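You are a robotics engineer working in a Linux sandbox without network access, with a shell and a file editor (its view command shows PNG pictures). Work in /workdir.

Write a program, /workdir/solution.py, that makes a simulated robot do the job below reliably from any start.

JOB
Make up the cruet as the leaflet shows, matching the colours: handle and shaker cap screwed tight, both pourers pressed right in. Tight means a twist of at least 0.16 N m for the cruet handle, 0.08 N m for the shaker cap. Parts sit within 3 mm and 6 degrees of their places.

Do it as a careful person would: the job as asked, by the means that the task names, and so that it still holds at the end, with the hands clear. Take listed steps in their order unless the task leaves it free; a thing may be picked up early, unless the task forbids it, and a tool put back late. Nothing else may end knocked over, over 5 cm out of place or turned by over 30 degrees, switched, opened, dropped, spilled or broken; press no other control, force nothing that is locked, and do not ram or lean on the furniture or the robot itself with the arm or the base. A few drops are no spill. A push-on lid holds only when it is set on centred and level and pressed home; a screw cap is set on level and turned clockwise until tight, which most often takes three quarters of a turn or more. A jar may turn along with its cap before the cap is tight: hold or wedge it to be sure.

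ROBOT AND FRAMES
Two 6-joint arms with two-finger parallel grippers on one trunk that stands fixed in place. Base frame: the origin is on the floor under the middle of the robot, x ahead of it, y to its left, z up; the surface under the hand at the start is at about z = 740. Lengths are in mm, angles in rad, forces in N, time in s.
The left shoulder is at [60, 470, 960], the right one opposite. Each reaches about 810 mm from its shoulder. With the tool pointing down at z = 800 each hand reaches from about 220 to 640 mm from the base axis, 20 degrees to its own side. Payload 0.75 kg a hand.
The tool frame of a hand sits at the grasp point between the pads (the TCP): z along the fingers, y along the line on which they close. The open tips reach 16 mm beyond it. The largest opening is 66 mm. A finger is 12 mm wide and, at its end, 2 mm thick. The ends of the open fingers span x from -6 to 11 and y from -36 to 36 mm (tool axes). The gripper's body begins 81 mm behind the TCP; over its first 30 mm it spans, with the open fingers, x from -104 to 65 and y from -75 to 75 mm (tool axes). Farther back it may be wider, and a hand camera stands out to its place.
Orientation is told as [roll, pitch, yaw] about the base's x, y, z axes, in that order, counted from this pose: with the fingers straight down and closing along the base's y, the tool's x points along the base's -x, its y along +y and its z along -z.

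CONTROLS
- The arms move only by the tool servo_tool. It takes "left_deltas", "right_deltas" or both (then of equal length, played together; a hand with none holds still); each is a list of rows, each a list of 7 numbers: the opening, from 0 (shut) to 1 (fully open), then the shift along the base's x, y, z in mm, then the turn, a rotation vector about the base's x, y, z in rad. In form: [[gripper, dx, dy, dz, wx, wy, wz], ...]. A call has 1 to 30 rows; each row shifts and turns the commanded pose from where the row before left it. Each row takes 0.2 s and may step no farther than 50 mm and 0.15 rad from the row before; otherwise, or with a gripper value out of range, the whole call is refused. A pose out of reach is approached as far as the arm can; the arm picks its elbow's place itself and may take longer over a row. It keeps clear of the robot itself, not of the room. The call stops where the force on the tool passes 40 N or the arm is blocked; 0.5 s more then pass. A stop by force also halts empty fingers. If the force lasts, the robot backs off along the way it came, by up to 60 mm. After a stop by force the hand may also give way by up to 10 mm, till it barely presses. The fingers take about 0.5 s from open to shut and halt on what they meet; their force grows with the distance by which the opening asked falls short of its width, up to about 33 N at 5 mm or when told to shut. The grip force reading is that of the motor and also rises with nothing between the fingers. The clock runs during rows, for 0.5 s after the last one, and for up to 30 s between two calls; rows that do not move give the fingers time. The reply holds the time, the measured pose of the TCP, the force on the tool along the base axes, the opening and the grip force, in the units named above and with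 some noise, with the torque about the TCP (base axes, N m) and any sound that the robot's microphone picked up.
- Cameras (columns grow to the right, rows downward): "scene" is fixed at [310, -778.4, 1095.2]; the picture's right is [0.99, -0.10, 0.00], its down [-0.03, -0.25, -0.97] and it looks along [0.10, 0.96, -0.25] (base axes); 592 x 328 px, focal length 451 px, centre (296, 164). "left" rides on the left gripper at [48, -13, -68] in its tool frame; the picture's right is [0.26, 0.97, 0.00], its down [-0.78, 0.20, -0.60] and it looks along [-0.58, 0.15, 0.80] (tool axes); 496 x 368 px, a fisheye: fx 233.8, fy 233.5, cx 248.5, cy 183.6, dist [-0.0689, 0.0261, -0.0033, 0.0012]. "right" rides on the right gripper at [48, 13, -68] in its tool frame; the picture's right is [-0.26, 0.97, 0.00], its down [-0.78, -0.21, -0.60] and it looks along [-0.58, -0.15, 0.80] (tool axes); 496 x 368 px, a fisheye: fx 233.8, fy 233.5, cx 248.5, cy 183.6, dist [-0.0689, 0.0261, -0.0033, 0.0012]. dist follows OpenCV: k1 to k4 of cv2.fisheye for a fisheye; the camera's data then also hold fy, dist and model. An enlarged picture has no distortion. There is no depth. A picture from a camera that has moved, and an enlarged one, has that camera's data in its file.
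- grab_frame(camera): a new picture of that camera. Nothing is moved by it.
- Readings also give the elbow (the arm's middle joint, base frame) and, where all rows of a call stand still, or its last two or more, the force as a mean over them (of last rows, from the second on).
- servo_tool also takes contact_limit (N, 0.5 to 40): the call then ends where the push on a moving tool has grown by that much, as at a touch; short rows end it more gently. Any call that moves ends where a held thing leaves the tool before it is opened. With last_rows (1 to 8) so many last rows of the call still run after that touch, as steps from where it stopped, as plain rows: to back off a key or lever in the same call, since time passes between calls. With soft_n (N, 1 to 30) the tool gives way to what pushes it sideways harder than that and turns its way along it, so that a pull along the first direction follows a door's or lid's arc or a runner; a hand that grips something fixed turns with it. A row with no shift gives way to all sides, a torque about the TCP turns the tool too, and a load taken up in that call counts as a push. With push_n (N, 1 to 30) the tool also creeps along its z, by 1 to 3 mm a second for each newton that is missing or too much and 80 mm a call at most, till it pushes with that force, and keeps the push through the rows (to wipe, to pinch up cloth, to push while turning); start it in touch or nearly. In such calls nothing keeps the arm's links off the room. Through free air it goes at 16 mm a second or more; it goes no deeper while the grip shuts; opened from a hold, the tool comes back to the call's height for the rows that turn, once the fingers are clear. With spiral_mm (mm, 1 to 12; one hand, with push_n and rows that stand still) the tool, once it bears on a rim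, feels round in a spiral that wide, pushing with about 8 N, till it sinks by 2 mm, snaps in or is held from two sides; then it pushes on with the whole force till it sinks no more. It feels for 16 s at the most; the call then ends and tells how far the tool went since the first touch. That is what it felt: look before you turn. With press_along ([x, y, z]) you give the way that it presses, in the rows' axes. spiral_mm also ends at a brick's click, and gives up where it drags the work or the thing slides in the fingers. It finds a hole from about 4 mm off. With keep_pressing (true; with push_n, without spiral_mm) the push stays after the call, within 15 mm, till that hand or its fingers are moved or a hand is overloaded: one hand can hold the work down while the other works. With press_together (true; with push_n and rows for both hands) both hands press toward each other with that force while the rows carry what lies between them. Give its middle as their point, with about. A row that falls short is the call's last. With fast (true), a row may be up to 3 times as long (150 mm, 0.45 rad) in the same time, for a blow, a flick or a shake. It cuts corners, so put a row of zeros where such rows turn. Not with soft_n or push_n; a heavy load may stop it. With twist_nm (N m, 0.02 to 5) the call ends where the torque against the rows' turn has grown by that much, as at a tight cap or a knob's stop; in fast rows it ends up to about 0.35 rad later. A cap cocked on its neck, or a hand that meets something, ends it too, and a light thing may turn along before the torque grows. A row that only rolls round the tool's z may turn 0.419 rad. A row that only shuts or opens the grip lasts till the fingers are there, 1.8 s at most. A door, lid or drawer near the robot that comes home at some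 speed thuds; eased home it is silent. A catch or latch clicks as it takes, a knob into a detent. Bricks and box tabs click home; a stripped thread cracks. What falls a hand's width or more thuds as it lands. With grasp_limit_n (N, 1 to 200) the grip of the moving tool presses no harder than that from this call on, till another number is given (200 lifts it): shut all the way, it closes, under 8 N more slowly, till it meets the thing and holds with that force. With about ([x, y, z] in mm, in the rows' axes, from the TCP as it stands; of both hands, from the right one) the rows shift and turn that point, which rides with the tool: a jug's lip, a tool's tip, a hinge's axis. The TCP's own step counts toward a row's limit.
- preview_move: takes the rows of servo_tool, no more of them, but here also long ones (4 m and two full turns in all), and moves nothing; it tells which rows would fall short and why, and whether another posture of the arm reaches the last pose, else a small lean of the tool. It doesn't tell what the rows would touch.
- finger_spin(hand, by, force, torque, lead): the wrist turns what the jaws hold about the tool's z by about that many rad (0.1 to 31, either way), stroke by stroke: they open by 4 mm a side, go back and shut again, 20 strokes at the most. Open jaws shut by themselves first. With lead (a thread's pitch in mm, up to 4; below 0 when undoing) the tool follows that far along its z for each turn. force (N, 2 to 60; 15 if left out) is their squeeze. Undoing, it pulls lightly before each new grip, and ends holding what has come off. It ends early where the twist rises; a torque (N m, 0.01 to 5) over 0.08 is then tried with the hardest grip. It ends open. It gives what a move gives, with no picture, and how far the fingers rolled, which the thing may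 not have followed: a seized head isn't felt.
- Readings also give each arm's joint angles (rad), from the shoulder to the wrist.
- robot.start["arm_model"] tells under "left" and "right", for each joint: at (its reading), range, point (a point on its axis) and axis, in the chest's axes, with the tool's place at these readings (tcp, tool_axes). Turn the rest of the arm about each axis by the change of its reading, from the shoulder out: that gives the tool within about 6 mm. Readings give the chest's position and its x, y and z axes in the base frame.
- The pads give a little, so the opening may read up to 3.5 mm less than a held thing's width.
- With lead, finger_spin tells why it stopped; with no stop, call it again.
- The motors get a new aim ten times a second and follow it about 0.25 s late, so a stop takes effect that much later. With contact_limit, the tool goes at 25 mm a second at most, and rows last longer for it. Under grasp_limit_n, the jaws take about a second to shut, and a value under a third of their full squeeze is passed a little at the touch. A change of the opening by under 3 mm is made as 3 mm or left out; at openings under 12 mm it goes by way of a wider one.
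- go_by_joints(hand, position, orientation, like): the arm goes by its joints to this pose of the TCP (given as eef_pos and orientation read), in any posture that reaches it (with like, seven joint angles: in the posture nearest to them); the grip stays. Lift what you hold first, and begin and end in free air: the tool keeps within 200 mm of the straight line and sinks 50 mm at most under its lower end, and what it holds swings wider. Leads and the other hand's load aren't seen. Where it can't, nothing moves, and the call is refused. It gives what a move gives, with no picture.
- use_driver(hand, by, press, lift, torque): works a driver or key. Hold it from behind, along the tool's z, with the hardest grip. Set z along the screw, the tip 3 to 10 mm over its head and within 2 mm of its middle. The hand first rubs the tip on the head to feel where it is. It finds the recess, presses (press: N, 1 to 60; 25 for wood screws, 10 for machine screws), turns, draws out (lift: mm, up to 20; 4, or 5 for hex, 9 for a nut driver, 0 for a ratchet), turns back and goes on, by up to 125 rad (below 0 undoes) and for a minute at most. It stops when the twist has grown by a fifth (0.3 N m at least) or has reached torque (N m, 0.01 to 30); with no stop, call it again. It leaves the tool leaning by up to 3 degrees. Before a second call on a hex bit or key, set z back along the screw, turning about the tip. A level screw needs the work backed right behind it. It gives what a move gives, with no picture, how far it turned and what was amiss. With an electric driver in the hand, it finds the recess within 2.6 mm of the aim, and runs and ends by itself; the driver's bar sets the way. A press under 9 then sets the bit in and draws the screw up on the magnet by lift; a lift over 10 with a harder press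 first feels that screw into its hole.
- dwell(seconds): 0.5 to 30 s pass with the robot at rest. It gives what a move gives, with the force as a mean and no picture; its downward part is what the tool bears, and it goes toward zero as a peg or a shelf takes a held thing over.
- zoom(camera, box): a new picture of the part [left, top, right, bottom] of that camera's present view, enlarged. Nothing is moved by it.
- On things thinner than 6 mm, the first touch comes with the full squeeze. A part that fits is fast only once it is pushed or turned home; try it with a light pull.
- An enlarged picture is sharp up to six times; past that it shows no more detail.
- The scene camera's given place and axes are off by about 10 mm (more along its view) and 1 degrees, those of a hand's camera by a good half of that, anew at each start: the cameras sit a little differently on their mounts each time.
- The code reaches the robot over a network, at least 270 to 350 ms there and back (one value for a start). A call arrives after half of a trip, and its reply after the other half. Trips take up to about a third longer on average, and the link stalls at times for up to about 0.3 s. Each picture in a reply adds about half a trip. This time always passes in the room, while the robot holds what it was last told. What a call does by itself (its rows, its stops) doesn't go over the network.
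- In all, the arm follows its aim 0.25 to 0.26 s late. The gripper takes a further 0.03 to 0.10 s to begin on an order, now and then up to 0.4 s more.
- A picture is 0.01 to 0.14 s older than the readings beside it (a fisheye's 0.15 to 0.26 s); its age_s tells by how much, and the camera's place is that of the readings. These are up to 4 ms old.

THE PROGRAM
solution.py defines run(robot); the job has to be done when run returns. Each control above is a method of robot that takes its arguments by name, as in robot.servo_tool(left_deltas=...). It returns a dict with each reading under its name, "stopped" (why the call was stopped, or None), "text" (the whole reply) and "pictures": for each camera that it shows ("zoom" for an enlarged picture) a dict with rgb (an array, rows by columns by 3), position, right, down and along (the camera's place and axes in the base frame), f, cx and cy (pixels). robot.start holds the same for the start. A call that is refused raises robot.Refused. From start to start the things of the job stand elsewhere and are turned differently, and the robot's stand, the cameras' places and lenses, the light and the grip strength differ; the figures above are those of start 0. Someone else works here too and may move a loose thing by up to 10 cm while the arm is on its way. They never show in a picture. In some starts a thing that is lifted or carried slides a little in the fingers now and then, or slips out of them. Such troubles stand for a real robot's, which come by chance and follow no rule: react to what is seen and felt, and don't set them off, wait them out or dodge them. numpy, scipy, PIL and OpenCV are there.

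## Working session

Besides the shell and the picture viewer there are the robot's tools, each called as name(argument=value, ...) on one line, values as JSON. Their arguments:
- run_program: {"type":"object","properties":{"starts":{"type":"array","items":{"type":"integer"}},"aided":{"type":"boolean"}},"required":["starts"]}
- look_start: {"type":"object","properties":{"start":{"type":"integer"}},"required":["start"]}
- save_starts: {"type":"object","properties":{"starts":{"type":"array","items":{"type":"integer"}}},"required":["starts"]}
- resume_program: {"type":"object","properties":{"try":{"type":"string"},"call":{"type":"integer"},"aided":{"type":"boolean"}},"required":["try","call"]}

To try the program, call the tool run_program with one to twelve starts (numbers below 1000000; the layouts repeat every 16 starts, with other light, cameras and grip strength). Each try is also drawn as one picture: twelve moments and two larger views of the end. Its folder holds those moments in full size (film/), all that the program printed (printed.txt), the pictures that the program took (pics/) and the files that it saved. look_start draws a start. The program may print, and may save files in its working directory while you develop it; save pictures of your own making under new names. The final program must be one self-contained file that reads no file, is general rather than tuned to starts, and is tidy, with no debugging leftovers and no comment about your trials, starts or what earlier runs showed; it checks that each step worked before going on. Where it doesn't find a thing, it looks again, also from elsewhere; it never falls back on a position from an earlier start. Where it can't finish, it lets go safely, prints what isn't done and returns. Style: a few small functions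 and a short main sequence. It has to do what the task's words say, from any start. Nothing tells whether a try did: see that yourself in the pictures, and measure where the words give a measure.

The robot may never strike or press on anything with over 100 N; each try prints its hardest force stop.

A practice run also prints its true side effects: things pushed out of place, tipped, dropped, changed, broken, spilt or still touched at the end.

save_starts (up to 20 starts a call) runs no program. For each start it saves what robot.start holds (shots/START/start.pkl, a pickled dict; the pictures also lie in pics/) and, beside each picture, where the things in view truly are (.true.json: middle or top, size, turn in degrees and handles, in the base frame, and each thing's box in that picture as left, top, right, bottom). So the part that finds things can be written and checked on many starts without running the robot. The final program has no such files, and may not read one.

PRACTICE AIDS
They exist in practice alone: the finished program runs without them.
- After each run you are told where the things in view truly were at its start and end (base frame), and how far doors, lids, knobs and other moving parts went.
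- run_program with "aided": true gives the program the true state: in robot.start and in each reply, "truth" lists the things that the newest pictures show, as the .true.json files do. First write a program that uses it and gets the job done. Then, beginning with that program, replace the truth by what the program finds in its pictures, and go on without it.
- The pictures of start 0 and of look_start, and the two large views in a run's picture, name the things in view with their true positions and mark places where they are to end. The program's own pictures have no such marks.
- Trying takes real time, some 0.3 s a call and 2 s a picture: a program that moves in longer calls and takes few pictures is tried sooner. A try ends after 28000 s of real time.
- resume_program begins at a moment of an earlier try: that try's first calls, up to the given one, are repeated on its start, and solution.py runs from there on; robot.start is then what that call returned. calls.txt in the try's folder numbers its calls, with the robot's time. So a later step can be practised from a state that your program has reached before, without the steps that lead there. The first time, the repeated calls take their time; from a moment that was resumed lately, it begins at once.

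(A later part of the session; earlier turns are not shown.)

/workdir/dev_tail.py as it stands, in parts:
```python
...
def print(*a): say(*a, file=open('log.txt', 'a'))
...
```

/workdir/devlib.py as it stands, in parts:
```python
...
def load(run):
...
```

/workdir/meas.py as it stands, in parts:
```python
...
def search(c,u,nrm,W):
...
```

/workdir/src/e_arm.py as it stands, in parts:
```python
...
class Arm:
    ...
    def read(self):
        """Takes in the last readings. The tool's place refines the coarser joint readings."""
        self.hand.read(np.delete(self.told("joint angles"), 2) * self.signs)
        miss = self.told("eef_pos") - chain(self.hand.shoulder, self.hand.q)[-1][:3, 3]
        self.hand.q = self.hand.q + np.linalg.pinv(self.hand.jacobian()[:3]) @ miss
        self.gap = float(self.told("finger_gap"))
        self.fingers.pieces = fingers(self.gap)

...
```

```bash
cd /workdir && cat src/c_shapes.py && cat src/f_plan.py
```

```text
# ---------------------------------------------------------------- shapes

SPINS = about(Z, np.radians(np.arange(0, 360, 10)))  # grasps differ by their spin about a thing's axis
TILTS = np.radians(np.arange(-150, 151, 5))  # and by their tilt from it


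def strew(corners, step):
    """Points along the lines between pairs of corners, and the line of each."""
    run = corners[:, 1] - corners[:, 0]
    count = np.ceil(norm(run, axis=1) / step).astype(int)
    line = np.repeat(np.arange(len(run)), count)
    share = np.concatenate([(np.arange(n) + 0.5) / n for n in count])
    return corners[line, 0] + run[line] * share[:, None], line


def ring_points(r, z, angle):
    return np.stack(np.broadcast_arrays(r * np.cos(angle), r * np.sin(angle), z), -1)


class Lathe:
    """A turned piece of one colour. Its profile of (radius, height) runs anticlockwise; no rim shows at the height `faint`."""

    def __init__(self, colour, profile, at=(0, 0, 0), stretch=1, faint=None):
        self.colour, self.profile, self.faint = colour, np.array(profile, float), faint
        self.place = shift(at) @ np.diag([stretch, 1, 1, 1])
        sides = np.stack([self.profile, np.roll(self.profile, -1, 0)], 1)
        run = sides[:, 1] - sides[:, 0]
        self.normal = run[:, ::-1] * [1, -1] / norm(run, axis=1)[:, None]
        self.marks, self.side = strew(sides, 2.5)
        angle = np.arange(24) * np.pi / 12
        self.corners = carry(self.place, ring_points(*self.profile.T[..., None], angle).reshape(-1, 3))

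        width, height = (2 * self.profile.max(0) + [100, 200]).astype(int)
        inside = cv2.fillPoly(np.zeros((height, width), np.uint8), [np.int32(2 * self.profile + [0, 100])], 1)
        self.table = (distance_transform_edt(1 - inside) - distance_transform_edt(inside) + inside) / 2

        area = self.marks[:, 0] * (self.normal[self.side] > -0.5).all(1)
        some = np.searchsorted(np.cumsum(area) / area.sum(), (np.arange(24) + 0.5) / 24)
        angle = 2.4 * np.arange(24)
        self.spots = carry(self.place, ring_points(*self.marks[some].T, angle))
        self.spot_normals = ring_points(*self.normal[self.side[some]].T, angle)

    def distance(self, points):
        p = carry(inv(self.place), points)
        where = [2 * p[..., 2] + 100, 2 * np.hypot(p[..., 0], p[..., 1])]
        return map_coordinates(self.table, where, order=1, mode="nearest")

    def outline(self, eye):
        """Points on the rims and flanks that show as edges from the eye, and their directions."""
        e = (inv(self.place) @ np.r_[eye, 1])[:3]
        far, toward = np.hypot(*e[:2]), np.arctan2(e[1], e[0])
        (r, z), (nr, nz) = self.profile.T, self.normal.T
        angle = np.linspace(0, 2 * np.pi, int(16 + 1.2 * r.max()), endpoint=False)
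        facing = np.outer(nr, far * np.cos(angle)) + (nz * (e[2] - z) - nr * r)[:, None] > 0
        sharp = (self.normal * np.roll(self.normal, 1, 0)).sum(1) < 0.6
        rim = (facing != np.roll(facing, 1, 0)) | facing & sharp[:, None]
        i, k = np.nonzero(rim & ((r > 0) & (z != self.faint))[:, None])
        points, along = [ring_points(r[i], z[i], toward + angle[k])], [ring_points(1, 0, toward + angle[k] + np.pi / 2)]
        (r, z), (nr, nz) = self.marks.T, self.normal[self.side].T
        cosine = (nr * r - nz * (e[2] - z)) / (nr * far + 1e-9)
        i = (np.abs(cosine) < 1) & (nr > 0.1)
        for angle in toward + np.outer([1, -1], np.arccos(cosine[i])):
            points.append(ring_points(r[i], z[i], angle))
            along.append(ring_points(-nz[i], nr[i], angle))
        return carry(self.place, np.vstack(points)), np.vstack(along) @ self.place[:3, :3].T


class Hull:
    """A convex piece of one colour, with the lines that show as edges."""

    def __init__(self, colour, corners, lines):
        self.colour, self.corners, self.lines = colour, np.array(corners, float), np.array(lines, float)
        self.planes = np.unique(ConvexHull(self.corners).equations.round(5), axis=0)
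        self.spots = np.linspace(0.9, -0.9, 6)[:, None, None] * (self.corners - self.corners.mean(0))
        self.spots = (self.spots + self.corners.mean(0)).reshape(-1, 3)
        self.spot_normals = 0 * self.spots

    def distance(self, points):
        return (points @ self.planes[:, :3].T + self.planes[:, 3]).max(-1)

    def outline(self, eye):
        points, line = strew(self.lines, 3)
        run = self.lines[line, 1] - self.lines[line, 0]
        return points, run / norm(run, axis=1)[:, None]


def box(colour, x, y, z):
    corners = np.array(list(itertools.product((-x / 2, x / 2), (-y / 2, y / 2), (0, z))))
    return Hull(colour, corners, [(a, b) for a, b in itertools.combinations(corners, 2) if (a != b).sum() == 1])


def turned(colour, *flank, **how):
    return Lathe(colour, [(0, flank[0][1]), *flank, (0, flank[-1][1])], **how)


def ring(colour, x, y, outer):
    return Lathe(colour, [(outer - 3, 0), (outer, 0), (outer, 18), (outer - 2.5, 18)], (x, y, 14))


def bottle(colour):
    return [turned(colour, (24, 0), (24, 38)), turned("white", (24, 38), (24, 55)),
            turned(colour, (24, 55), (24, 68), (12.5, 88), (12.5, 106), (7.5, 106), (7, 88))]


def pourer(colour):
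    return [turned("black", (7, 0), (7, 15)), turned(colour, (11.5, 15), (11.5, 26), (8.5, 28)),
            turned("steel", (3.5, 28), (3.5, 45), faint=45), turned(None, (3.5, 45), (11, 60), (10, 63))]


def fingers(gap):
    blade = [(-1, 0, 16), (8, 0, 16), (-1, 2, 16), (8, 2, 16), (-23, 6, -45), (-23, 28, -45), (20, 26, -40), (19, 6, -45)]
    root = [(-23, 6, -45), (-23, 28, -45), (20, 23, -32), (30, 29, -40), (30, 29, -55), (18, 7, -56),
            *itertools.product((-21, 21), (9, 28), [-81])]
    lines = [[(6.78, 0.08, 15.63), (0.36, -0.09, 15.34)], [(-1.52, 0.18, 14.69), (-23.08, 6.15, -45.58)],
             [(8.2, 2.19, 16.78), (18.1, 22.32, -31.14)], [(17.02, 7.47, -56.18), (6.2, 7.13, -56.26)],
             [(7.76, 4.63, -28.71), (9.43, 5.79, -38.16)]]
    return [Hull("black", *[(np.array(points) + gap / 2 * Y) * [1, side, 1] for points in piece])
            for side in (1, -1) for piece in ((blade, lines[:3]), (root, lines[3:]))]


class Grip:
    """A waist of a thing: its height and width, how far the fingertips reach past it, how wide they open."""

    def __init__(self, height, width, past, spare):
        self.waist, self.width, self.opening = height * Z, width, width + spare
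        self.pinch = np.array([3.5, 0, 16 - past])
        self.tools = SPINS @ (shift(self.waist) @ about(Y, TILTS) @ DOWN @ shift(-self.pinch))[:, None]


class Thing(Frame):
    """A rigid thing made of pieces; one with no colour only takes up room. It has no parent until it is found.

    rests: the ways it may be found, each (pose over the table, height of its clearest features, step of
    the headings to try); grips: where it may be taken, the first being the one to seat it by."""

    def __init__(self, name, pieces, rests=(), *grips):
        super().__init__()
        self.name, self.rests, self.grips = name, rests, [Grip(*grip) for grip in grips]
        self.bulk, self.pieces = pieces, [piece for piece in pieces if piece.colour]
        self.hub = grips[0][0] * Z if grips else self.hub
        corners = np.vstack([piece.corners for piece in pieces])
        self.middle = (corners.min(0) + corners.max(0)) / 2
        self.size = norm(corners - self.middle, axis=1).max()
        self.skin = np.vstack([corners[::3]] + [piece.spots for piece in pieces])

    def centre(self):
        return carry(self.pose(), self.middle[None])[0]

    def distance(self, points):
        points = carry(inv(self.pose()), points)
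        found = norm(points - self.middle, axis=-1) - self.size
        near = found < 70
        found[near] = np.min([piece.distance(points[near]) for piece in self.bulk], 0)
        return found

    def hides(self, eye, points):
        """Which of the points lie behind this thing, seen from the eye."""
        back = inv(self.pose())
        eye, points = carry(back, eye[None])[0], carry(back, points)
        length = norm(points - eye, axis=1)
        ray, hidden = (points - eye) / length[:, None], np.zeros(len(points), bool)
        for piece in self.pieces:
            middle = (piece.corners.min(0) + piece.corners.max(0)) / 2
            size, near = norm(piece.corners - middle, axis=1).max() + 2, ray @ (middle - eye)
            i = ~hidden & (norm(middle - eye) ** 2 - near ** 2 < size ** 2) & (near - size < length)
            if i.any():
                steps = np.clip(near[i, None] + np.linspace(-size, size, 50), 0, length[i, None])
                depth = piece.distance(eye + ray[i, None] * steps[..., None]).min(1)
                hidden[i] = depth < (1 if self.name == "fingers" else -0.8)
        return hidden


class Balls:
    """An arm's room, as balls."""

    def __init__(self, centres, radii):
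        self.centres, self.radii = centres, radii

    def distance(self, points):
        return (cdist(points.reshape(-1, 3), self.centres) - self.radii).min(1).reshape(points.shape[:-1])

    def hides(self, eye, points):
        rays, centres = points - eye, self.centres - eye
        share = np.clip(rays @ centres.T / (rays ** 2).sum(1)[:, None], 0, 1)
        return (norm(rays[:, None] * share[..., None] - centres, axis=2) < self.radii).any(1)


def standing(features, foot=0, step=360):
    return shift(foot * Z), features, step


def lying(foot, step, rise=0.0):
    return shift(foot * Z) @ about(Y, np.pi / 2 - rise), foot + 3, step


STAND = Thing("stand", [turned("wood", (78, 0), (80, 2.5), (80, 11.5), (79.5, 13), (77.5, 14), stretch=95 / 80),
                        ring("red", 58, 0, 28), ring("green", -58, 0, 28), ring("white", 0, -50, 22),
                        ring("black", 0, 50, 20), turned("steel", (9, 14), (9, 18), (3, 18), (3, 32))],
              [standing(23, step=10)])
BLOCK = Thing("parts block", [box("pine", 170, 50, 23)], [standing(23, step=5)])
OIL, VINEGAR = [Thing(name, bottle(colour), [standing(75), lying(24, 10)], (100, 25, 6, 14))
                for name, colour in (("oil bottle", "green"), ("vinegar bottle", "red"))]
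SHAKER = Thing("salt shaker", [turned("white", (18, 0), (18, 46), (14.7, 46), (14.7, 54), (11.3, 54), (11.3, 5), faint=5)],
               [standing(52), lying(18, 12)], (39, 36, 6, 14))
CAP = Thing("shaker cap", [turned("steel", (18.5, 0), (18.5, 12), (12, 14.5), (1, 15))], [standing(11)], (11, 37, 6, 14))
PEPPER = Thing("pepper pot", [turned("black", (16, 0), (16, 51.5), (11.5, 58))],
               [standing(52), lying(16, 12)], (44, 32, 6, 14))
HANDLE = Thing("handle", [turned("steel", (7.5, 0), (7.5, 18), (5, 23), (5, 135)),
                          turned("wood", (11, 135), (15.7, 141), (15.7, 156.5), (11, 162))],
               [standing(155, foot=5), lying(7.5, 5, rise=0.055)], (151, 31, 6, 14), (112, 10, 4, 10))
GREEN_POURER, RED_POURER = [Thing(colour + " pourer", pourer(colour), [standing(33, foot=8), lying(11.5, 12)],
                                  (22, 23, 3.5, 11), (7, 14, 4, 9), (37, 7, 4, 9)) for colour in ("green", "red")]
THINGS = [STAND, BLOCK, OIL, VINEGAR, SHAKER, CAP, PEPPER, HANDLE, GREEN_POURER, RED_POURER]
FITTINGS = [HANDLE, GREEN_POURER, RED_POURER]
ARMS = []


def known(*but):
    return [thing for thing in THINGS if thing.parent and thing not in but]


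# where each part belongs: on what, where on it, how far it sinks in, and how much of that takes a turn or a push
SEATS = {HANDLE: (STAND, (0, 0, 18.5), 13.5, 4.5), PEPPER: (STAND, (0, 50, 14), 18, 0),
         OIL: (STAND, (-58, 0, 15), 17, 0), VINEGAR: (STAND, (58, 0, 15), 17, 0),
         GREEN_POURER: (OIL, (0, 0, 91), 15, 6), RED_POURER: (VINEGAR, (0, 0, 91), 15, 6),
         SHAKER: (STAND, (0, -50, 14), 18, 0), CAP: (SHAKER, (0, 0, 46), 8, 3)}
MOUNTED = set()


def seat(thing):
    base, at = SEATS[thing][:2]
    return base.pose() @ shift(at)


def off_seat(thing):
    """How far the thing is beside its seat, above it, and askew."""
    T = inv(seat(thing)) @ thing.pose()
    return norm(T[:2, 3]), T[2, 3], norm(T[:2, 2])


def sunk_in(thing, leaning=0.12):
    beside, above, askew = off_seat(thing)
    return beside < 7 and -4 < above < max(SEATS[thing][3], 2) + 3 and askew < leaning


def at_home(thing):
    _, above, askew = off_seat(thing)
    DEBUG('  off seat', thing.name, round(_, 1), round(above, 1), round(np.degrees(askew), 1))
    return sunk_in(thing, 0.1) and above < 2.7

# ---------------------------------------------------------------- planning

PARK = np.array([0.45, -0.45, 2.05, 0, 1.55, 0])


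class Room:
    """What else is about: the robot's platform, the leaflet that leans behind the parts, other work."""

    def __init__(self):
        self.rear, self.span, self.clutter = 650, (0, 0), np.full(PLAN.shape[:2], 99.0)

    def chart(self, pictures):
        """Whatever shows edges on the table and stands apart from the cruet is taken as clutter."""
        total, count, points = 0, 0, PLAN + (TABLE + 15) * Z
        for picture in pictures:
            picture.recall()
            pixels = picture.project(points)
            free = picture.free * np.prod([1 - picture.cover(thing.pose(), thing.bulk) for thing in known()], 0)
            weight = sample(free, pixels) * (300 / norm(points - picture.T[:3, 3], axis=2)).clip(0, 1) ** 3
            busy = cv2.dilate(norm(grain(0.4 * picture.tint), axis=2), np.ones((7, 7)))
            total, count = total + weight * sample(busy, pixels), count + weight
        apart = np.min([thing.distance(points) for thing in known()], 0) > 30
        busy = np.uint8(apart & (cv2.GaussianBlur(total / (count + 0.3), (0, 0), 4) > 0.4))
        self.clutter = CELL * distance_transform_edt(1 - cv2.morphologyEx(busy, cv2.MORPH_OPEN, np.ones((13, 13))))
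        x, y, _ = np.vstack([carry(thing.pose(), thing.skin) for thing in known()]).T
        self.rear, self.span = x.max() + 25, (min(y.min(), self.span[0]), max(y.max(), self.span[1]))

    def distance(self, points):
        x, y, z = np.moveaxis(points - PLAN[0, 0], -1, 0)
        aside = map_coordinates(self.clutter, [y / CELL, x / CELL], order=1, mode="nearest")
        x = points[..., 0]
        return np.min([np.hypot((x - 195).clip(0), (z - 835).clip(0)), 0.82 * (self.rear - x) + 0.57 * (z - TABLE),
                       np.hypot(aside, (z - TABLE - 70).clip(0))], 0)


ROOM = Room()


def clearance(arm, q, gap=None, close=(), ignore=(), loaded=False):
    """How far the arm at the joint angles stays from the table and the things it may come close to, and from all else."""
    balls, held = arm.balls(q, gap), arm.held()
    points, radii = balls.centres, balls.radii
    if loaded and held:
        skin = carry(chain(arm.hand.shoulder, q)[-1] @ inv(arm.hand.pose()) @ held.pose(), held.skin)
        points, radii = np.concatenate([points, skin], -2), np.r_[radii, np.zeros(len(held.skin))]
    near = [points[..., 2] - FLOOR.pose()[2, 3]] + [o.distance(points) for o in known(held, *ignore) if o in close]
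    rest = [o.distance(points) for o in known(held, *ignore, *close) + [ROOM, arm.other().balls()]]
    return (np.min(near, 0) - radii).min(-1), (np.min(rest, 0) - radii).min(-1)


def merit(arm, poses, wanted=8, **how):
    """Rates runs of tool poses: 1 with ample reach and room, under 0 where they can't be done."""
    q = arm.joints_for(poses)
    score = np.nan_to_num(np.minimum(q - LOWEST, HIGHEST - q) / 0.25, nan=-1).min((-2, -1)).clip(-1, 1)
    score[(np.abs(np.diff(q, axis=-2)) > 1.5).any((-2, -1))] = -1
    for k in range(poses.shape[-3]):
        fine = score > 0
        if fine.any():
            near, rest = clearance(arm, q[fine, k], **how)
            score[fine] = np.min([score[fine], near / 2.5, (rest - 1.5) / wanted], 0)
    return score


def with_approach(tools):
    """Each tool pose with those that lead to it: backwards along the fingers, and straight up."""
    tools = tools[..., None, :, :]
    return np.concatenate([tools, tools @ shift(np.outer([-20, -45], Z)), shift([45 * Z]) @ tools], -3)


def rate(arm, thing, grip, tools):
    return merit(arm, with_approach(tools), gap=grip.opening, close=[BLOCK, SEATS[thing][0]], ignore=[thing])


def ratings(thing, grip, T):
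    """Each arm's rating of each tilt and spin of the grip, were the thing at that pose."""
    fine = (np.abs(TILTS) < 1.95) | (thing.size < 45)
    return np.array([rate(arm, thing, grip, T @ grip.tools) for arm in ARMS]) * fine[:, None]


def choose_grasp(grip, here, there):
    """The score, arm and tool pose on the thing that serve best to carry it, from the ratings at both ends."""
    there = there.max(2, keepdims=True)
    worst = np.minimum(here, there)
    score = np.where(worst > 0, 2 + worst + 0.1 * (here + there) - 0.6 * np.abs(TILTS)[:, None], 0)
    best = np.unravel_index(score.argmax(), score.shape)
    return score[best], ARMS[best[0]], grip.tools[best[1:]]


def free_spots(thing, apart):
    """Places with room about them, the roomiest first, on the stretch of table that has borne parts."""
    points = PLAN[::6, ::6].reshape(-1, 3) + (TABLE + 10) * Z
    points = points[(points[:, :2] > [260, ROOM.span[0]]).all(1) & (points[:, :2] < [500, ROOM.span[1] - 35]).all(1)]
    room, spots = np.min([o.distance(points) for o in known(thing) + [ROOM]], 0), []
    for k in np.argsort(-room):
        if room[k] > 42 and all(norm(points[k, :2] - spot) > apart for spot in spots):
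            spots.append(points[k, :2])
    return spots


def stops(thing):
    """Poses to put the thing down in, each with the score of the best grasp that leads from there to its seat."""
    main, found = thing.grips[0], []
    there = ratings(thing, main, seat(thing))
    for rest, _, step in thing.rests[1:] if thing in FITTINGS else thing.rests:
        headings = np.radians(np.arange(0, 360, max(step, 60)))
        spots = free_spots(thing, 30)[:60] if len(headings) == 1 else free_spots(thing, 70)[:10]
        for (x, y), heading in itertools.product(spots, headings):
            T = FLOOR.pose() @ shift([x, y, 0]) @ about(Z, heading) @ shift(-rest[:3, :3] @ thing.middle * [1, 1, 0]) @ rest
            if min(o.distance(carry(T, thing.skin)).min() for o in known(thing) + [ROOM]) > 15:
                found.append((choose_grasp(main, ratings(thing, main, T), there)[0], T))
    return found


def choose_pick(thing, enough):
    """The arm, grip and tool pose to take the thing by, and whether it is to be put down somewhere handier first."""
    main = thing.grips[0]
    score, arm, tool = choose_grasp(main, ratings(thing, main, thing.pose()), ratings(thing, main, seat(thing)))
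    plans = [(score, arm, main, tool, False)]
    DEBUG(' fetch', thing.name, score.round(2))
    if score < enough:
        places = [(second, T) for second, T in stops(thing) if second > 0]
        for grip in thing.grips:
            here = ratings(thing, grip, thing.pose())
            for second, T in places if here.max() > 0 else []:
                first, arm, tool = choose_grasp(grip, here, ratings(thing, grip, T))
                plans.append((first * second / 2.2, arm, grip, tool, True))
    score, *plan = max(plans, key=lambda plan: plan[0])
    if not score:
        raise Trouble(f"no hand can bring the {thing.name} to its place")
    return plan


def choose_stroke(thing):
    """The arm and tool pose that can turn the thing farthest clockwise with the least tilt, and how far."""
    grip = thing.grips[0]
    fine = ratings(thing, grip, thing.pose()) > 0.4
    q = np.array([arm.joints_for(thing.pose() @ grip.tools) for arm in ARMS])
    onward = fine & np.roll(fine, 1, 2) & (np.abs(q - np.roll(q, 1, 2)).max(3) < 0.45)
    length = np.cumprod([np.roll(onward, k, 2) for k in range(27)], 0).sum(0)
    score = np.log(length + 0.01) - 1.5 * np.abs(TILTS)[:, None]
    best = np.unravel_index(score.argmax(), score.shape)
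    DEBUG('  stroke', ARMS[best[0]].name, np.degrees(TILTS[best[1]]).round(), best[2] * 10, length[best] * 10)
    if not fine[best]:
        raise Trouble(f"no hand can get at the {thing.name}")
    return ARMS[best[0]], grip.tools[best[1:]], np.radians(10 * length[best])


def waypoints(arm, ends):
    """Joint angles to pass through: the ends, then clear ones over and about them, and blends of those."""
    lifts = RANDOM.uniform([-1, -1, 0], [1, 1, 2], (40, 3)) * np.linspace(30, 160, 40)[:, None]
    lifts = shift(np.vstack([np.outer([25, 50, 110, 180], Z), lifts]))
    found = [PARK * arm.signs] + [p for q in ends for p in arm.joints_for(lifts @ chain(arm.hand.shoulder, q)[-1])
                                  if np.abs(p - q).max() < 2]
    share, partners = RANDOM.random((40, 6)), np.vstack([RANDOM.choice(found, 20), found[:1] * 20])
    found = np.vstack([found, share * RANDOM.choice(found, 40) + (1 - share) * partners]).clip(LOWEST + 0.1, HIGHEST - 0.1)
    return np.vstack([ends, found[np.minimum(*clearance(arm, found, loaded=True)) > 12]])


def route(arm, goal):
    """The clearest and shortest way to the goal's joint angles. The farther from its ends, the more room is wanted."""
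    def lack(a, b):
        q = np.linspace(a, b, int(np.abs(b - a).max() / 0.06) + 5)
        tips = chain(arm.hand.shoulder, q)[-1][:, :3, 3]
        wanted = (at_ends - 1 + 0.12 * cdist(tips, ends)).min(1).clip(None, 30)
        return ((wanted - np.minimum(*clearance(arm, q, loaded=True))) / (wanted.clip(0) + 6)).max().clip(0)

    nodes = waypoints(arm, np.array([arm.joints(), goal]))
    ends = chain(arm.hand.shoulder, nodes[:2])[-1][:, :3, 3]
    at_ends = np.minimum(*clearance(arm, nodes[:2], loaded=True)).clip(None, 20)
    cost, tested = 0.1 + cdist(*[nodes * [1, 1, 1, 0.5, 0.5, 0.3]] * 2), set()
    for _ in range(2500):
        total, onward = dijkstra(cost, indices=1, return_predecessors=True)
        way = [0]
        while way[-1] != 1:
            way.append(onward[way[-1]])
        new = sorted({tuple(sorted(leg)) for leg in zip(way, way[1:])} - tested)
        if total[0] > 45:
            break
        if not new:
            DEBUG('  route', total[0].round(1), len(way), len(tested), len(nodes))
            return nodes[way]
        tested.add(new[0])
        cost[new[0]] = cost[new[0][::-1]] = cost[new[0]] + 120 * lack(*nodes[list(new[0])]) ** 2
    raise NoWay("no free way for the arm")


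def travel(arm, goal):
    if np.isnan(goal).any():
        raise Trouble("out of reach")
    way = route(arm, goal)
    path = np.vstack([np.linspace(a, b, int(np.abs(b - a).max() / 0.06) + 2)[1:] for a, b in zip(way, way[1:])])
    for stretch in np.array_split(path, 1 + len(path) // 28):
        arm.aim = arm.hand.q - SAG + FRICTION * arm.lean
        if arm.follow(stretch) or norm((chain(arm.hand.shoulder, stretch[-1])[-1] - arm.hand.pose())[:3, 3]) > 40:
            raise Trouble("the arm was stopped on its way")


def park(arm):
    if np.abs(arm.joints() - PARK * arm.signs).max() > 0.1:
        travel(arm, PARK * arm.signs)


def viewpoints(arm, points, ignore, elsewhere):
    """Joint angles from which the arm's camera sees the points, the best first; if asked, from a new side."""
    target, camera = points.mean(0), arm.mount[:3, 3]
    old = arm.camera.pose()[:3, 3] - target
    grid = np.array(list(itertools.product(np.radians(np.arange(0, 360, 20)), np.radians([0, 15, 30, 45]), (160, 210, 270))))
    turn = about(Z, grid[:, 0]) @ about(Y, -grid[:, 1]) @ DOWN
    poses = shift(target) @ turn @ shift(-camera - np.outer(grid[:, 2], [-0.31, 0, 0.95]))
    score, found = merit(arm, poses[:, None], wanted=35), []
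    for k in np.flatnonzero(score > 0.5):
        eye = carry(poses[k], camera[None])[0]
        hidden = np.any([o.hides(eye, points) for o in known(*ignore) + [arm.other().balls()]], 0)
        q = arm.joints_for(poses[k])
        novelty = elsewhere * norm(np.cross(old, eye - target)) / norm(old) / norm(eye - target)
        found.append((0.5 * score[k] - 2 * hidden.mean() - grid[k, 2] / 300 + 0.3 * grid[k, 1] + novelty
                      - 0.05 * np.abs(q - arm.joints()).max(), q))
    return [q for _, q in sorted(found, key=lambda view: -view[0])]
```

```bash
cd /workdir && cat t25.py && cat ed.py && cat build.py && cat final.py && cat src/b_belief.py && ls runs | tail -30
```

```text
import pickle,glob,re,sys,numpy as np
def wrap(a): return (a+60)%360-60
for run in sorted(glob.glob('runs/03[02]_start*')) if len(sys.argv)<2 else sorted(sum([glob.glob('runs/%s*'%a) for a in sys.argv[1:]],[])):
    log=open(run+'/log.txt').read()
    for name,base,key in (('shaker cap','salt shaker','shaker cap'),('cruet handle','cruet stand','handle')):
        m=re.search('MARK mounted %s call (\d+)'%key,log);e=re.findall('MARK done %s call (\d+)'%key,log)
        if not m or not e: continue
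        seq=[]
        for f in sorted(glob.glob(run+'/snap*.pkl'),key=lambda f:int(re.findall(r'\d+',f)[-1])):
            k=int(re.findall(r'\d+',f)[-1])
            if int(m[1])<=k<=int(e[-1]):
                T=pickle.load(open(f,'rb'))[3];seq.append((T[name]['yaw'],T[base]['yaw'],T[name]['centre'][2]))
        seq=np.array(seq);d=wrap(-np.diff(seq[:,:2],axis=0));use=np.abs(d).max(1)>1.5
        rel=(d[:,0]-d[:,1])
        print(run[5:],key[-6:],'rel %d'%rel.sum(),'base %d'%d[:,1].sum(),'z',seq[-1,2],' '.join('%d/%d'%(a,b) for a,b in zip(rel[use],d[use,1]))[-90:])
def sub(f,a,b):
    s=open('/workdir/src/'+f).read(); assert s.count(a)==1,(f,a,s.count(a)); open('/workdir/src/'+f,'w').write(s.replace(a,b))
def between(f,a,b,new):
    s=open('/workdir/src/'+f).read(); i=s.index(a); j=s.index(b,i) if b else len(s); open('/workdir/src/'+f,'w').write(s[:i]+new+s[j:])
import glob,sys
s=''.join(open(f).read() for f in sorted(glob.glob('/workdir/src/[a-y]_*.py')))
s+=open('/workdir/dev_tail.py').read()+open(sys.argv[1]).read()
open('/workdir/solution.py','w').write(s);compile(s,'s','exec')
import glob,re
s=''.join(open(f).read() for f in sorted(glob.glob('/workdir/src/[a-z]_*.py')))
s=re.sub(r'(?m)^ *(DEBUG|TRACE|NOTE|REPORT|SHOW|SNAP|MARK|ALERT)\(.*\n','',s)
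open('/workdir/solution.py','w').write(s);compile(s,'s','exec');print(len(s.split('\n')),'lines')

# ---------------------------------------------------------------- what is known, and how well

class Belief:
    """All uncertain numbers and their covariance."""

    def __init__(self):
        self.x, self.cov = np.zeros(0), np.zeros((0, 0))

    def add(self, spread):
        part = slice(len(self.x), len(self.x) + 6)
        self.x, self.cov = np.pad(self.x, (0, 6)), np.pad(self.cov, (0, 6))
        self.loosen(part, spread)
        return part

    def loosen(self, part, spread, keep=1.0):
        self.x[part] *= keep
        self.cov[part] *= np.reshape(keep, (-1, 1))
        self.cov[:, part] *= keep
        self.cov[part, part] += np.diag(np.square(spread))

    def learn(self, H, miss, spread):
        gain = self.cov @ H.T @ inv(H @ self.cov @ H.T + np.diag(np.square(spread)))
        self.x, self.cov = self.x + gain @ miss, self.cov - gain @ H @ self.cov


BELIEF = Belief()


def loose(along, up=None, tilt=0.0, spin=0.0):
    return np.array([along, along, along if up is None else up, tilt, tilt, spin])


class Frame:
    """A pose on a parent frame, uncertain in the parent's axes; it turns about its point `hub`."""
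    hub = np.zeros(3)

    def __init__(self, parent=None, local=np.eye(4), spread=loose(0)):
        self.parent, self.local, self.part = parent, local, BELIEF.add(spread)

    def base(self):
        return self.parent.pose() if self.parent else np.eye(4)

    def pose(self):
        x, at = BELIEF.x[self.part], carry(self.local, self.hub[None])[0]
        return self.base() @ pose(x[3:], at + x[:3]) @ shift(-at) @ self.local

    def pivot(self):
        return twists(self.base() @ shift(carry(self.local, self.hub[None])[0] + BELIEF.x[self.part][:3]))

    def sway(self):
        """How the pose moves with each number of the belief."""
        J = self.parent.sway() if self.parent else np.zeros((6, len(BELIEF.x)))
        J[:, self.part] += self.pivot()
        return J

    def put(self, parent, T, spread):
        """Begins anew at the pose T."""
        self.parent, self.local = parent, inv(parent.pose()) @ T
        BELIEF.loosen(self.part, spread, keep=0)

    def attach(self, parent, spread):
        """Rides on another parent from now on."""
        T, J = self.pose(), self.sway() - parent.sway()
        self.parent, self.local = parent, inv(parent.pose()) @ T
        BELIEF.x[self.part] = 0
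        G = np.eye(len(BELIEF.x))
        G[self.part] = inv(self.pivot()) @ J
        BELIEF.cov = G @ BELIEF.cov @ G.T
        BELIEF.loosen(self.part, spread)


FLOOR = Frame(None, shift(TABLE * Z), loose(0, 3))


class Hand:
    """The tool's frame: the joint readings with their fixed errors and their changing play."""
    PLAY = np.array([2, 2, 2.5, 3, 3, 3]) / 1000

    def __init__(self, shoulder):
        self.shoulder, self.q = shoulder, np.zeros(6)
        self.offset, self.play = BELIEF.add([0.03] * 6), BELIEF.add(self.PLAY)

    def read(self, q):
        keep = np.exp(-0.02 - 3 * np.abs(q - self.q).max())
        BELIEF.loosen(self.play, self.PLAY * np.sqrt(1 - keep ** 2), keep)
        self.q = q

    def error(self):
        return BELIEF.x[self.offset] + BELIEF.x[self.play]

    def pose(self):
        return chain(self.shoulder, self.q + self.error())[-1]

    def screws(self):
        frames = chain(self.shoulder, self.q + self.error())
        return np.transpose([twists(T)[:, 3:] @ axis for T, axis in zip(frames, AXES)])

    def jacobian(self):
        """The TCP's shift and turn for each joint."""
        return twists(shift(-self.pose()[:3, 3])) @ self.screws()

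    def sway(self):
        J = np.zeros((6, len(BELIEF.x)))
        J[:, self.offset] = J[:, self.play] = self.screws()
        return J
029_start24
030_start32
030_start35
030_start37
030_start38
030_start39
030_start41
030_start42
030_start43
030_start44
030_start45
030_start46
030_start47
031_start0
032_start48
032_start49
032_start50
032_start51
032_start52
032_start55
032_start56
032_start58
032_start60
032_start61
032_start62
032_start63
033_start49
033_start55
034_start60
035_start60
```

```bash
cd /workdir && for r in runs/030_* runs/032_*; do echo "== $r"; awk '/MARK mounted (green|red) pourer/{p=1} p&&/stroke|gap|pressed|!!|STOP|off seat|# done/{printf "%s |", $0} /MARK done|Trouble/{if(p)print ""; p=0}' $r/log.txt | sed 's/  */ /g; s/Heard[^|]*snap[^|]*/SNAP/; s/err \[[^]]*\]//; s/yaw [-0-9]*//' | cut -c1-330; done 2>&1 | head -90
```

```text
== runs/030_start32
 stroke left 20.0 180 70 | gap 21.3 29.4 [-0.4 0.6 3.1] | !! 565 heard: snap | pressed 30 True [-2.3 -2. 26.4] | # done green p  tilt 0.2 0 true 437 96 876  | off seat green pourer 1.0 -0.2 1.0 |
 stroke right -15.0 20 90 | gap 21.8 29.8 [ 0.9 -0.8 1.6] | !! 682 heard: snap | pressed 35 True [ 0.5 5. 31.6] | # done red pou  tilt 1.2 0 true 456 -20 876  | off seat red pourer 1.5 -0.6 0.9 |
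== runs/030_start35
 stroke left -30.0 50 80 | gap 21.5 28.1 [-3.9 5.7 1. ] | !! 532 heard: snap | pressed 30 True [ 0. -4.8 30.7] | # done green p  tilt 0.0 1 true 344 69 876  | off seat green pourer 0.3 -0.4 0.2 |
 stroke right 15.0 270 70 | gap 21.5 28.4 [-0.8 -0.4 -0.6] | !! 635 heard: snap | pressed 35 True [-3.8 0.3 26.2] | # done red pou  tilt 1.1 0 true 355 -47 876  | off seat red pourer 0.9 -0.8 0.5 |
== runs/030_start37
 stroke left -20.0 80 160 | gap 21.3 29.5 [-2. 1.9 2.3] | !! 451 heard: snap | pressed 35 True [ 5.1 -1.6 28.6] | # done green p  tilt 0.2 0 true 402 135 876  | off seat green pourer 0.5 -0.9 0.0 |
 stroke left 5.0 10 20 | gap 21.6 30.5 [ 1.9 -0.4 4.5] | !! 516 heard: snap | pressed 35 True [ 2.7 -1.7 27.3] | # done red pou  tilt 0.3 0 true 383 21 876  | off seat red pourer 0.3 -1.1 0.3 |
== runs/030_start38
 stroke left -20.0 120 130 | gap 21.6 33.0 [-2.3 2.8 1.9] | !! 463 heard: snap | pressed 35 True [ 3.4 -3.1 28.8] | # done green p  tilt 1.2 1 true 385 94 876  | off seat green pourer 0.6 -0.1 1.4 |
 stroke right -10.0 100 130 | gap 21.6 32.9 [9.5 8.7 2. ] | !! 562 heard: snap | pressed 40 True [ 2.3 6.8 27. ] | # done red pou  tilt 0.5 0 true 396 -22 876  | off seat red pourer 0.2 -0.6 0.2 |
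== runs/030_start39
== runs/030_start41
 stroke left 10.0 160 60 | gap 21.4 32.8 [-1.3 0.8 3.2] | !! 496 heard: snap | pressed 35 True [ 1.4 -4.7 30.5] | # done green p  tilt 0.3 1 true 387 40 876  | off seat green pourer 0.6 -0.3 0.3 |
 stroke right 15.0 250 80 | gap 21.4 33.0 [10.9 9.2 1.4] | !! 568 heard: snap | pressed 40 True [ 4.2 8.8 30.6] | # done red pou  tilt 1.4 0 true 386 -78 876  | off seat red pourer 0.9 -0.7 1.6 |
== runs/030_start42
== runs/030_start43
 stroke left -10.0 50 110 | gap 21.6 28.4 [-2.7 3.1 2.8] | !! 406 heard: snap | pressed 35 True [ 4.1 -3.6 29.6] | # done green p  tilt 0.2 0 true 402 135 876  | off seat green pourer 0.3 -0.7 0.1 |
 stroke right 25.0 250 60 | gap 21.6 28.6 [8.1 9.9 4.2] | !! 503 heard: snap | pressed 25 True [-5. 1. 26.3] | # done red pou  tilt 0.8 1 true 373 22 876  | off seat red pourer 2.7 0.2 0.7 |
== runs/030_start44
 stroke right -15.0 180 170 | gap 21.5 33.2 [-2.3 -4.8 1.3] | !! 714 heard: snap | pressed 35 True [ 1.3 5.5 30.3] | # done green p  tilt 0.2 0 true 303 -17 876  | off seat green pourer 0.4 0.1 0.2 |
 stroke left -40.0 190 40 | gap 23.7 32.6 [-5.3 6.4 0.4] | STOP 783 stopped in row 1 (left hand): the force on the tool passed its limit at 40 N (the readings are from after the stop); the commanded pose is now the measured one | pressed 35 False [-0.3 0.3 -4.4] | # done red pou  tilt 1.2 90 true 404 131 752  | off seat red pour
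== runs/030_start45
 stroke left -20.0 80 160 | gap 21.6 26.9 [-1.1 -0.5 3. ] | !! 615 heard: snap | pressed 30 True [ 5.3 -5.1 28. ] | # done green p  tilt 0.3 0 true 370 182 876  | off seat green pourer 0.1 -0.3 0.3 |
 stroke left -10.0 50 80 | gap 21.4 26.5 [ 4.5 -6.4 6.3] | !! 680 heard: snap | pressed 30 True [ 2.8 -5.5 27.1] | # done red pou  tilt 0.3 1 true 348 69 876  | off seat red pourer 0.5 -1.1 0.1 |
== runs/030_start46
== runs/030_start47
== runs/032_start48
 stroke left 10.0 160 80 | gap 21.3 29.7 [-1.5 1. 3.9] | !! 561 heard: snap | pressed 30 True [ 6.2 -7.2 29.3] | # done green p  tilt 0.6 1 true 445 102 876  | off seat green pourer 0.3 0.1 0.2 |
 stroke right -25.0 180 80 | gap 21.6 29.7 [-8. -6.8 0.1] | !! 673 heard: snap | pressed 25 True [ 0.5 5.1 26.7] | # done red pou  tilt 0.3 0 true 470 -11 876  | off seat red pourer 0.4 -0.5 0.2 |
== runs/032_start49
 stroke left -20.0 80 160 | gap 21.5 33.2 [-4.2 3.1 -1.5] | !! 401 heard: snap | pressed 35 True [ 4.9 -2. 30.1] | # done green p  tilt 0.4 2 true 352 146 877  | off seat green pourer 0.7 1.2 0.0 |
 stroke right -5.0 230 100 | gap 21.5 33.1 [3.9 4.8 4.5] | !! 466 heard: snap | pressed 30 True [ 6.8 11.3 28.6] | # done red pou  tilt 0.5 0 true 337 29 876  | off seat red pourer 0.2 0.1 0.2 |
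== runs/032_start50
 stroke right 0.0 220 80 | gap 21.3 32.7 [-4. -9.3 0.2] | pressed 40 False [ 1.6 0.1 35.1] | # done green p  tilt 0.5 2 true 318 25 879  | off seat green pourer 0.3 2.7 0.3 |
 stroke left -10.0 60 120 | gap 21.4 33.1 [-2.1 4.3 2.7] | !! 613 heard: snap | pressed 30 True [ 6.2 -7.5 28. ] | # done green p  tilt 0.2 1 true 318 26 876  | off seat green pourer 0.3 -0.4 0.2 |
 stroke right 20.0 80 70 | gap 21.4 32.8 [2.9 1.3 3.9] | !! 682 heard: snap | pressed 30 True [-1.4 5. 28.3] | # done red pou  tilt 0.2 0 true 326 -91 876  | off seat red pourer 0.2 -0.1 0.2 |
== runs/032_start51
 stroke left -15.0 70 130 | gap 21.4 31.8 [-1.2 2.6 4. ] | !! 604 heard: snap | pressed 30 True [ 8.2 -7.2 29. ] | # done green p  tilt 0.5 1 true 338 75 876  | off seat green pourer 0.3 -0.5 0.1 |
 stroke right -5.0 270 190 | gap 21.4 32.2 [-2.1 -4.6 2.5] | !! 704 heard: snap | pressed 35 True [ 0.5 2.8 28.1] | # done red pou  tilt 0.3 0 true 350 -41 876  | off seat red pourer 0.4 -0.4 0.1 |
== runs/032_start52
 stroke left -15.0 50 120 | gap 21.6 26.5 [-3.6 2.3 2.1] | !! 557 heard: snap | pressed 35 True [ 8.8 -9.3 31.4] | # done green p  tilt 0.1 2 true 422 95 877  | off seat green pourer 0.2 1.2 0.1 |
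 stroke right -20.0 220 120 | gap 21.7 25.8 [-5. -5. 1.7] | !! 672 heard: snap | pressed 30 True [ 6.7 10.6 29.1] | # done red pou  tilt 0.2 0 true 424 -21 876  | off seat red pourer 0.3 -0.2 0.2 |
== runs/032_start55
 stroke left 0.0 40 40 | gap 21.2 33.1 [ 2.8 -1.4 4.5] | !! 451 heard: snap | pressed 35 True [ 3.6 -4.2 29.9] | # done green p  tilt 0.6 0 true 383 100 876  | off seat green pourer 0.2 -0.9 0.3 |
 stroke right -15.0 250 140 | gap 21.2 33.6 [ 3.9 4.8 -0.7] | !! 643 heard: snap | pressed 40 True [-8.4 -3. 27.9] | # done red pou  tilt 0.4 1 true 374 -16 876  | off seat red pourer 0.2 0.5 0.2 |
== runs/032_start56
 stroke left 10.0 210 100 | gap 21.4 26.4 [-1.4 1.2 2.5] | !! 525 heard: snap | pressed 35 True [ 0.9 -2. 26.6] | # done green p  tilt 0.5 1 true 445 91 876  | off seat green pourer 0.2 0.4 0.1 |
 stroke right -15.0 200 90 | gap 21.6 27.3 [1.3 0.6 1.1] | !! 585 heard: snap | pressed 35 True [-1.5 2.5 28.6] | # done red pou  tilt 0.8 0 true 456 -25 876  | off seat red pourer 0.2 0.7 0.3 |
== runs/032_start58
 stroke left -15.0 70 140 | gap 21.4 29.0 [-2. 2. 2.7] | !! 493 heard: snap | pressed 30 True [ 4.3 -3.5 26.8] | # done green p  tilt 0.1 0 true 434 93 876  | off seat green pourer 0.3 -0.0 0.1 |
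 stroke right -15.0 200 110 | gap 21.4 29.0 [-4.6 -5.5 0.4] | STOP 564 stopped in row 1 (right hand): the force on the tool passed its limit at 40 N (the readings are from after the stop); the commanded pose is now the measured one | pressed 40 False [-7.6 -9. 0.2] | # done red pou  tilt 0.2 1 true 443 -23 878  | off seat red po
== runs/032_start60
 stroke left -25.0 350 80 | gap 21.5 25.3 [-1.2 2. 2. ] | !! 492 heard: snap | pressed 25 True [ 2.7 0.3 28.6] | # done green p  tilt 0.3 2 true 299 -10 878  | off seat green pourer 0.1 1.6 0.1 |
 stroke left -30.0 270 40 | gap 21.5 24.9 [-4.7 6.6 1.4] | !! 589 heard: snap | pressed 30 True [ 0.8 -5.2 31.9] | # done red pou  tilt 0.2 0 true 415 0 876  | off seat red pourer 0.2 0.5 0.2 |
== runs/032_start61
 stroke left -20.0 80 160 | gap 21.6 28.5 [-2.3 0.6 1.5] | !! 453 heard: snap | pressed 35 True [ 5.4 -3.8 30.3] | # done green p  tilt 0.4 2 true 355 192 877  | off seat green pourer 0.4 1.2 0.3 |
 stroke left -10.0 200 90 | gap 21.6 27.7 [-2.7 4.2 0.6] | !! 518 heard: snap | pressed 35 True [ 0.1 -0.6 27.8] | # done red pou  tilt 0.2 0 true 356 74 876  | off seat red pourer 1.4 -1.1 0.3 |
== runs/032_start62
 stroke left -10.0 90 180 | gap 21.4 33.2 [-1. -0.7 5.4] | !! 457 heard: snap | pressed 35 True [ 5.3 -3.1 30.3] | # done green p  tilt 0.3 0 true 381 172 876  | off seat green pourer 0.3 -0.4 0.1 |
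 stroke right -20.0 200 100 | gap 6.9 33.3 [2.8 1.4 4.2] |
 stroke left 5.0 50 100 | gap 21.4 33.0 [ 3.4 -5.3 2.2] | !! 580 heard: snap | pressed 35 True [ 2.2 -3.9 26.2] | # done red pou  tilt 0.3 1 true 378 57 876  | off seat red pourer 0.2 0.5 0.2 |
== runs/032_start63
 stroke left -15.0 70 140 | gap 21.6 22.3 [ 2.9 -3.1 5.9] | !! 826 heard: snap | pressed 30 True [ 8.4 -6.9 28.8] | # done green p  tilt 0.4 1 true 421 95 876  | off seat green pourer 0.4 -0.7 0.2 |
 stroke right -20.0 180 80 | gap 21.6 21.7 [ 1. -0.2 1.7] | !! 972 heard: snap | pressed 30 True [ 0.6 4.4 26.7] | # done red pou  tilt 0.3 1 true 449 -18 876  | off seat red pourer 0.3 0.1 0.3 |
```

```bash
cd /workdir && ls runs/032_start58 | grep -v -E '^(snap|look)' | tr '\n' ' '; grep -n MARK runs/032_start58/log.txt | tr '\n' ';'; grep -n MARK runs/032_start50/log.txt | tr '\n' ';'
```

```text
calls.txt film film.png log.txt mark032.pkl mark067.pkl mark072.pkl mark309.pkl mark344.pkl mark349.pkl mark386.pkl mark391.pkl mark427.pkl mark432.pkl mark470.pkl mark475.pkl mark500.pkl mark535.pkl mark540.pkl mark569.pkl mark613.pkl mark618.pkl mark656.pkl mark661.pkl mark717.pkl mark749.pkl mark950.pkl mark982.pkl pics printed.txt solution.py trace.txt 36:MARK stock call 32 t 72.7;56:MARK down handle call 67 t 132.9;59:MARK mounted handle call 72 t 139.3;159:MARK done handle call 309 t 609.2;180:MARK down pepper pot call 344 t 675.1;183:MARK mounted pepper pot call 349 t 681.8;186:MARK done pepper pot call 349 t 681.8;208:MARK down oil bottle call 386 t 747.8;211:MARK mounted oil bottle call 391 t 754.5;214:MARK done oil bottle call 391 t 754.5;236:MARK down vinegar bottle call 427 t 818.6;239:MARK mounted vinegar bottle call 432 t 825.4;242:MARK done vinegar bottle call 432 t 825.4;264:MARK down green pourer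 call 470 t 894.9;267:MARK mounted green pourer call 475 t 902.1;281:MARK done green pourer call 500 t 947.3;302:MARK down red pourer call 535 t 1016.0;305:MARK mounted red pourer call 540 t 1023.1;319:MARK done red pourer call 569 t 1072.0;340:MARK down salt shaker call 613 t 1150.8;343:MARK mounted salt shaker call 618 t 1158.3;346:MARK done salt shaker call 618 t 1158.3;368:MARK down shaker cap call 656 t 1227.1;371:MARK mounted shaker cap call 661 t 1233.8;401:MARK trouble call 717 t 1332.7;436:MARK stock call 749 t 1408.2;437:MARK mounted shaker cap call 749 t 1408.2;522:MARK done shaker cap call 950 t 1786.4;557:MARK stock call 982 t 1862.3;36:MARK stock call 32 t 73.0;67:MARK trouble call 92 t 212.2;97:MARK stock call 113 t 265.6;107:MARK down handle call 134 t 303.8;110:MARK mounted handle call 139 t 310.3;203:MARK done handle call 363 t 751.3;224:MARK down pepper pot call 402 t 812.2;227:MARK mounted pepper pot call 407 t 819.0;230:MARK done pepper pot call 407 t 819.0;252:MARK down oil bottle call 444 t 883.3;255:MARK mounted oil bottle call 449 t 889.9;258:MARK done oil bottle call 449 t 889.9;280:MARK down vinegar bottle call 490 t 959.9;283:MARK mounted vinegar bottle call 495 t 966.7;286:MARK done vinegar bottle call 495 t 966.7;308:MARK down green pourer call 533 t 1035.8;311:MARK mounted green pourer call 538 t 1042.5;325:MARK trouble call 568 t 1109.1;360:MARK stock call 600 t 1183.2;361:MARK mounted green pourer call 600 t 1183.2;374:MARK done green pourer call 622 t 1221.7;395:MARK down red pourer call 659 t 1286.9;398:MARK mounted red pourer call 664 t 1293.8;412:MARK done red pourer call 690 t 1341.2;433:MARK down salt shaker call 731 t 1413.7;436:MARK mounted salt shaker call 736 t 1420.6;439:MARK done salt shaker call 736 t 1420.6;461:MARK down shaker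 cap call 778 t 1513.1;464:MARK mounted shaker cap call 783 t 1519.6;528:MARK done shaker cap call 929 t 1778.8;563:MARK stock call 960 t 1850.9;
```

```bash
cd /workdir && cat > t27.py <<'E'
import pickle,glob,re,sys,numpy as np
for run in sorted(sum([glob.glob('runs/%s*'%a) for a in sys.argv[1:]],[])):
    log=open(run+'/log.txt').read()
    for name,base in (('green pourer','oil bottle'),('red pourer','vinegar bottle')):
        m=re.search('MARK mounted %s call (\d+)'%name,log);e=re.findall('MARK done %s call (\d+)'%name,log)
        if not m or not e: continue
        fs=sorted(glob.glob(run+'/mark*.pkl'),key=lambda f:int(re.findall(r'\d+',f)[-1]))
        out=[]
        for f in (run+'/mark%03d.pkl'%int(m[1]),run+'/mark%03d.pkl'%int(e[0]),fs[-1]):
            T=pickle.load(open(f,'rb'))[2];a,b=T[name],T[base]
            out.append('%s t%d/%d b%d'%(np.int32(np.array(a['centre'])-b['centre']),a['tilt'],b['tilt'],b['centre'][2]))
        print(run[5:],name[:3],m[1],' | '.join(out))
E
python3 t27.py 032; python3 - <<'E'
import pickle
T=pickle.load(open('/workdir/runs/032_start60/mark772.pkl','rb'))[2]
print(T['green pourer']);print(T['shaker cap'])
E
```

```text
032_start48 gre 544 [ 0  2 76] t4/0 b807 | [-1  0 69] t1/0 b807 | [ 0  0 69] t0/0 b807
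032_start48 red 655 [ 0  1 75] t1/0 b807 | [ 0  0 69] t0/0 b807 | [ 0  0 69] t0/0 b807
032_start49 gre 384 [-1  0 74] t2/0 b807 | [ 1  1 70] t2/0 b807 | [ 1  0 70] t1/0 b807
032_start49 red 449 [-1  1 75] t2/0 b807 | [ 0  0 69] t0/0 b807 | [ 0  0 69] t0/0 b807
032_start50 gre 538 [ 0  2 76] t3/0 b807 | [ 0  0 69] t1/0 b807 | [ 0  0 69] t0/0 b807
032_start50 red 664 [-1 -1 75] t2/0 b807 | [ 0  0 69] t0/0 b807 | [ 0  0 69] t0/0 b807
032_start51 gre 588 [-1 -1 75] t2/0 b807 | [ 0  0 69] t1/0 b807 | [ 0  0 69] t0/0 b807
032_start51 red 685 [-1 -2 76] t3/0 b807 | [ 0  0 69] t0/0 b807 | [ 0  0 69] t0/0 b807
032_start52 gre 539 [ 1  1 75] t3/0 b807 | [ 1  0 70] t2/0 b807 | [ 0  0 70] t1/0 b807
032_start52 red 655 [-1 -1 75] t2/0 b807 | [ 0  0 69] t0/0 b807 | [ 0  0 69] t0/0 b807
032_start55 gre 434 [ 1  0 74] t1/0 b807 | [ 0  0 69] t0/0 b807 | [ 0  0 69] t0/0 b807
032_start55 red 622 [-1  0 75] t1/0 b807 | [ 0  1 69] t1/0 b807 | [ 0  0 69] t0/0 b807
032_start56 gre 508 [ 1  2 76] t4/0 b807 | [ 0  0 69] t1/0 b807 | [ 0  0 69] t0/0 b807
032_start56 red 570 [ 0  0 75] t1/0 b807 | [ 0  0 69] t0/0 b807 | [ 0  0 69] t0/0 b807
032_start58 gre 475 [ 1  0 75] t3/0 b807 | [ 0  0 69] t0/0 b807 | [ 0  0 69] t0/0 b807
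032_start58 red 540 [ 0 -1 75] t1/0 b807 | [-1  1 71] t1/0 b807 | [ 0  0 71] t0/0 b807
032_start60 gre 472 [-1  1 76] t3/0 b807 | [ 0  0 71] t2/0 b807 | [ 1  0 71] t0/0 b807
032_start60 red 573 [ 1 -1 76] t3/0 b807 | [ 0  0 69] t0/0 b807 | [ 0  0 69] t0/0 b807
032_start61 gre 434 [ 0  1 73] t1/0 b807 | [ 0  1 70] t2/0 b807 | [ 0  0 70] t1/0 b807
032_start61 red 499 [ 0  1 76] t3/0 b807 | [ 0  0 69] t0/0 b807 | [-1  0 69] t0/0 b807
032_start62 gre 440 [ 0  1 74] t3/0 b807 | [ 0  1 69] t0/0 b807 | [ 0  0 69] t0/0 b807
032_start62 red 517 [ 0 -1 76] t1/0 b807 | [ 0  0 69] t1/0 b807 | [ 0  0 69] t0/0 b807
032_start63 gre 811 [-1  0 74] t1/0 b807 | [-1  0 69] t1/0 b807 | [ 0  0 69] t0/0 b807
032_start63 red 955 [-1  2 76] t3/0 b807 | [ 0  0 69] t1/0 b807 | [ 0  0 69] t0/0 b807
{'name': 'green pourer', 'centre': [299.0, -10.0, 878.0], 'size': [23.0, 23.0, 62.0], 'yaw': 123.0, 'tilt': 1, 'foot_top_z': [846.0, 909.0]}
{'name': 'shaker cap', 'centre': [362.0, -54.0, 811.0], 'size': [37.0, 37.0, 15.0], 'yaw': 132.0, 'tilt': 0, 'foot_top_z': [803.0, 818.0]}/workdir/t27.py:5: SyntaxWarning: invalid escape sequence '\d'
  m=re.search('MARK mounted %s call (\d+)'%name,log);e=re.findall('MARK done %s call (\d+)'%name,log)
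/workdir/t27.py:5: SyntaxWarning: invalid escape sequence '\d'
  m=re.search('MARK mounted %s call (\d+)'%name,log);e=re.findall('MARK done %s call (\d+)'%name,log)
```

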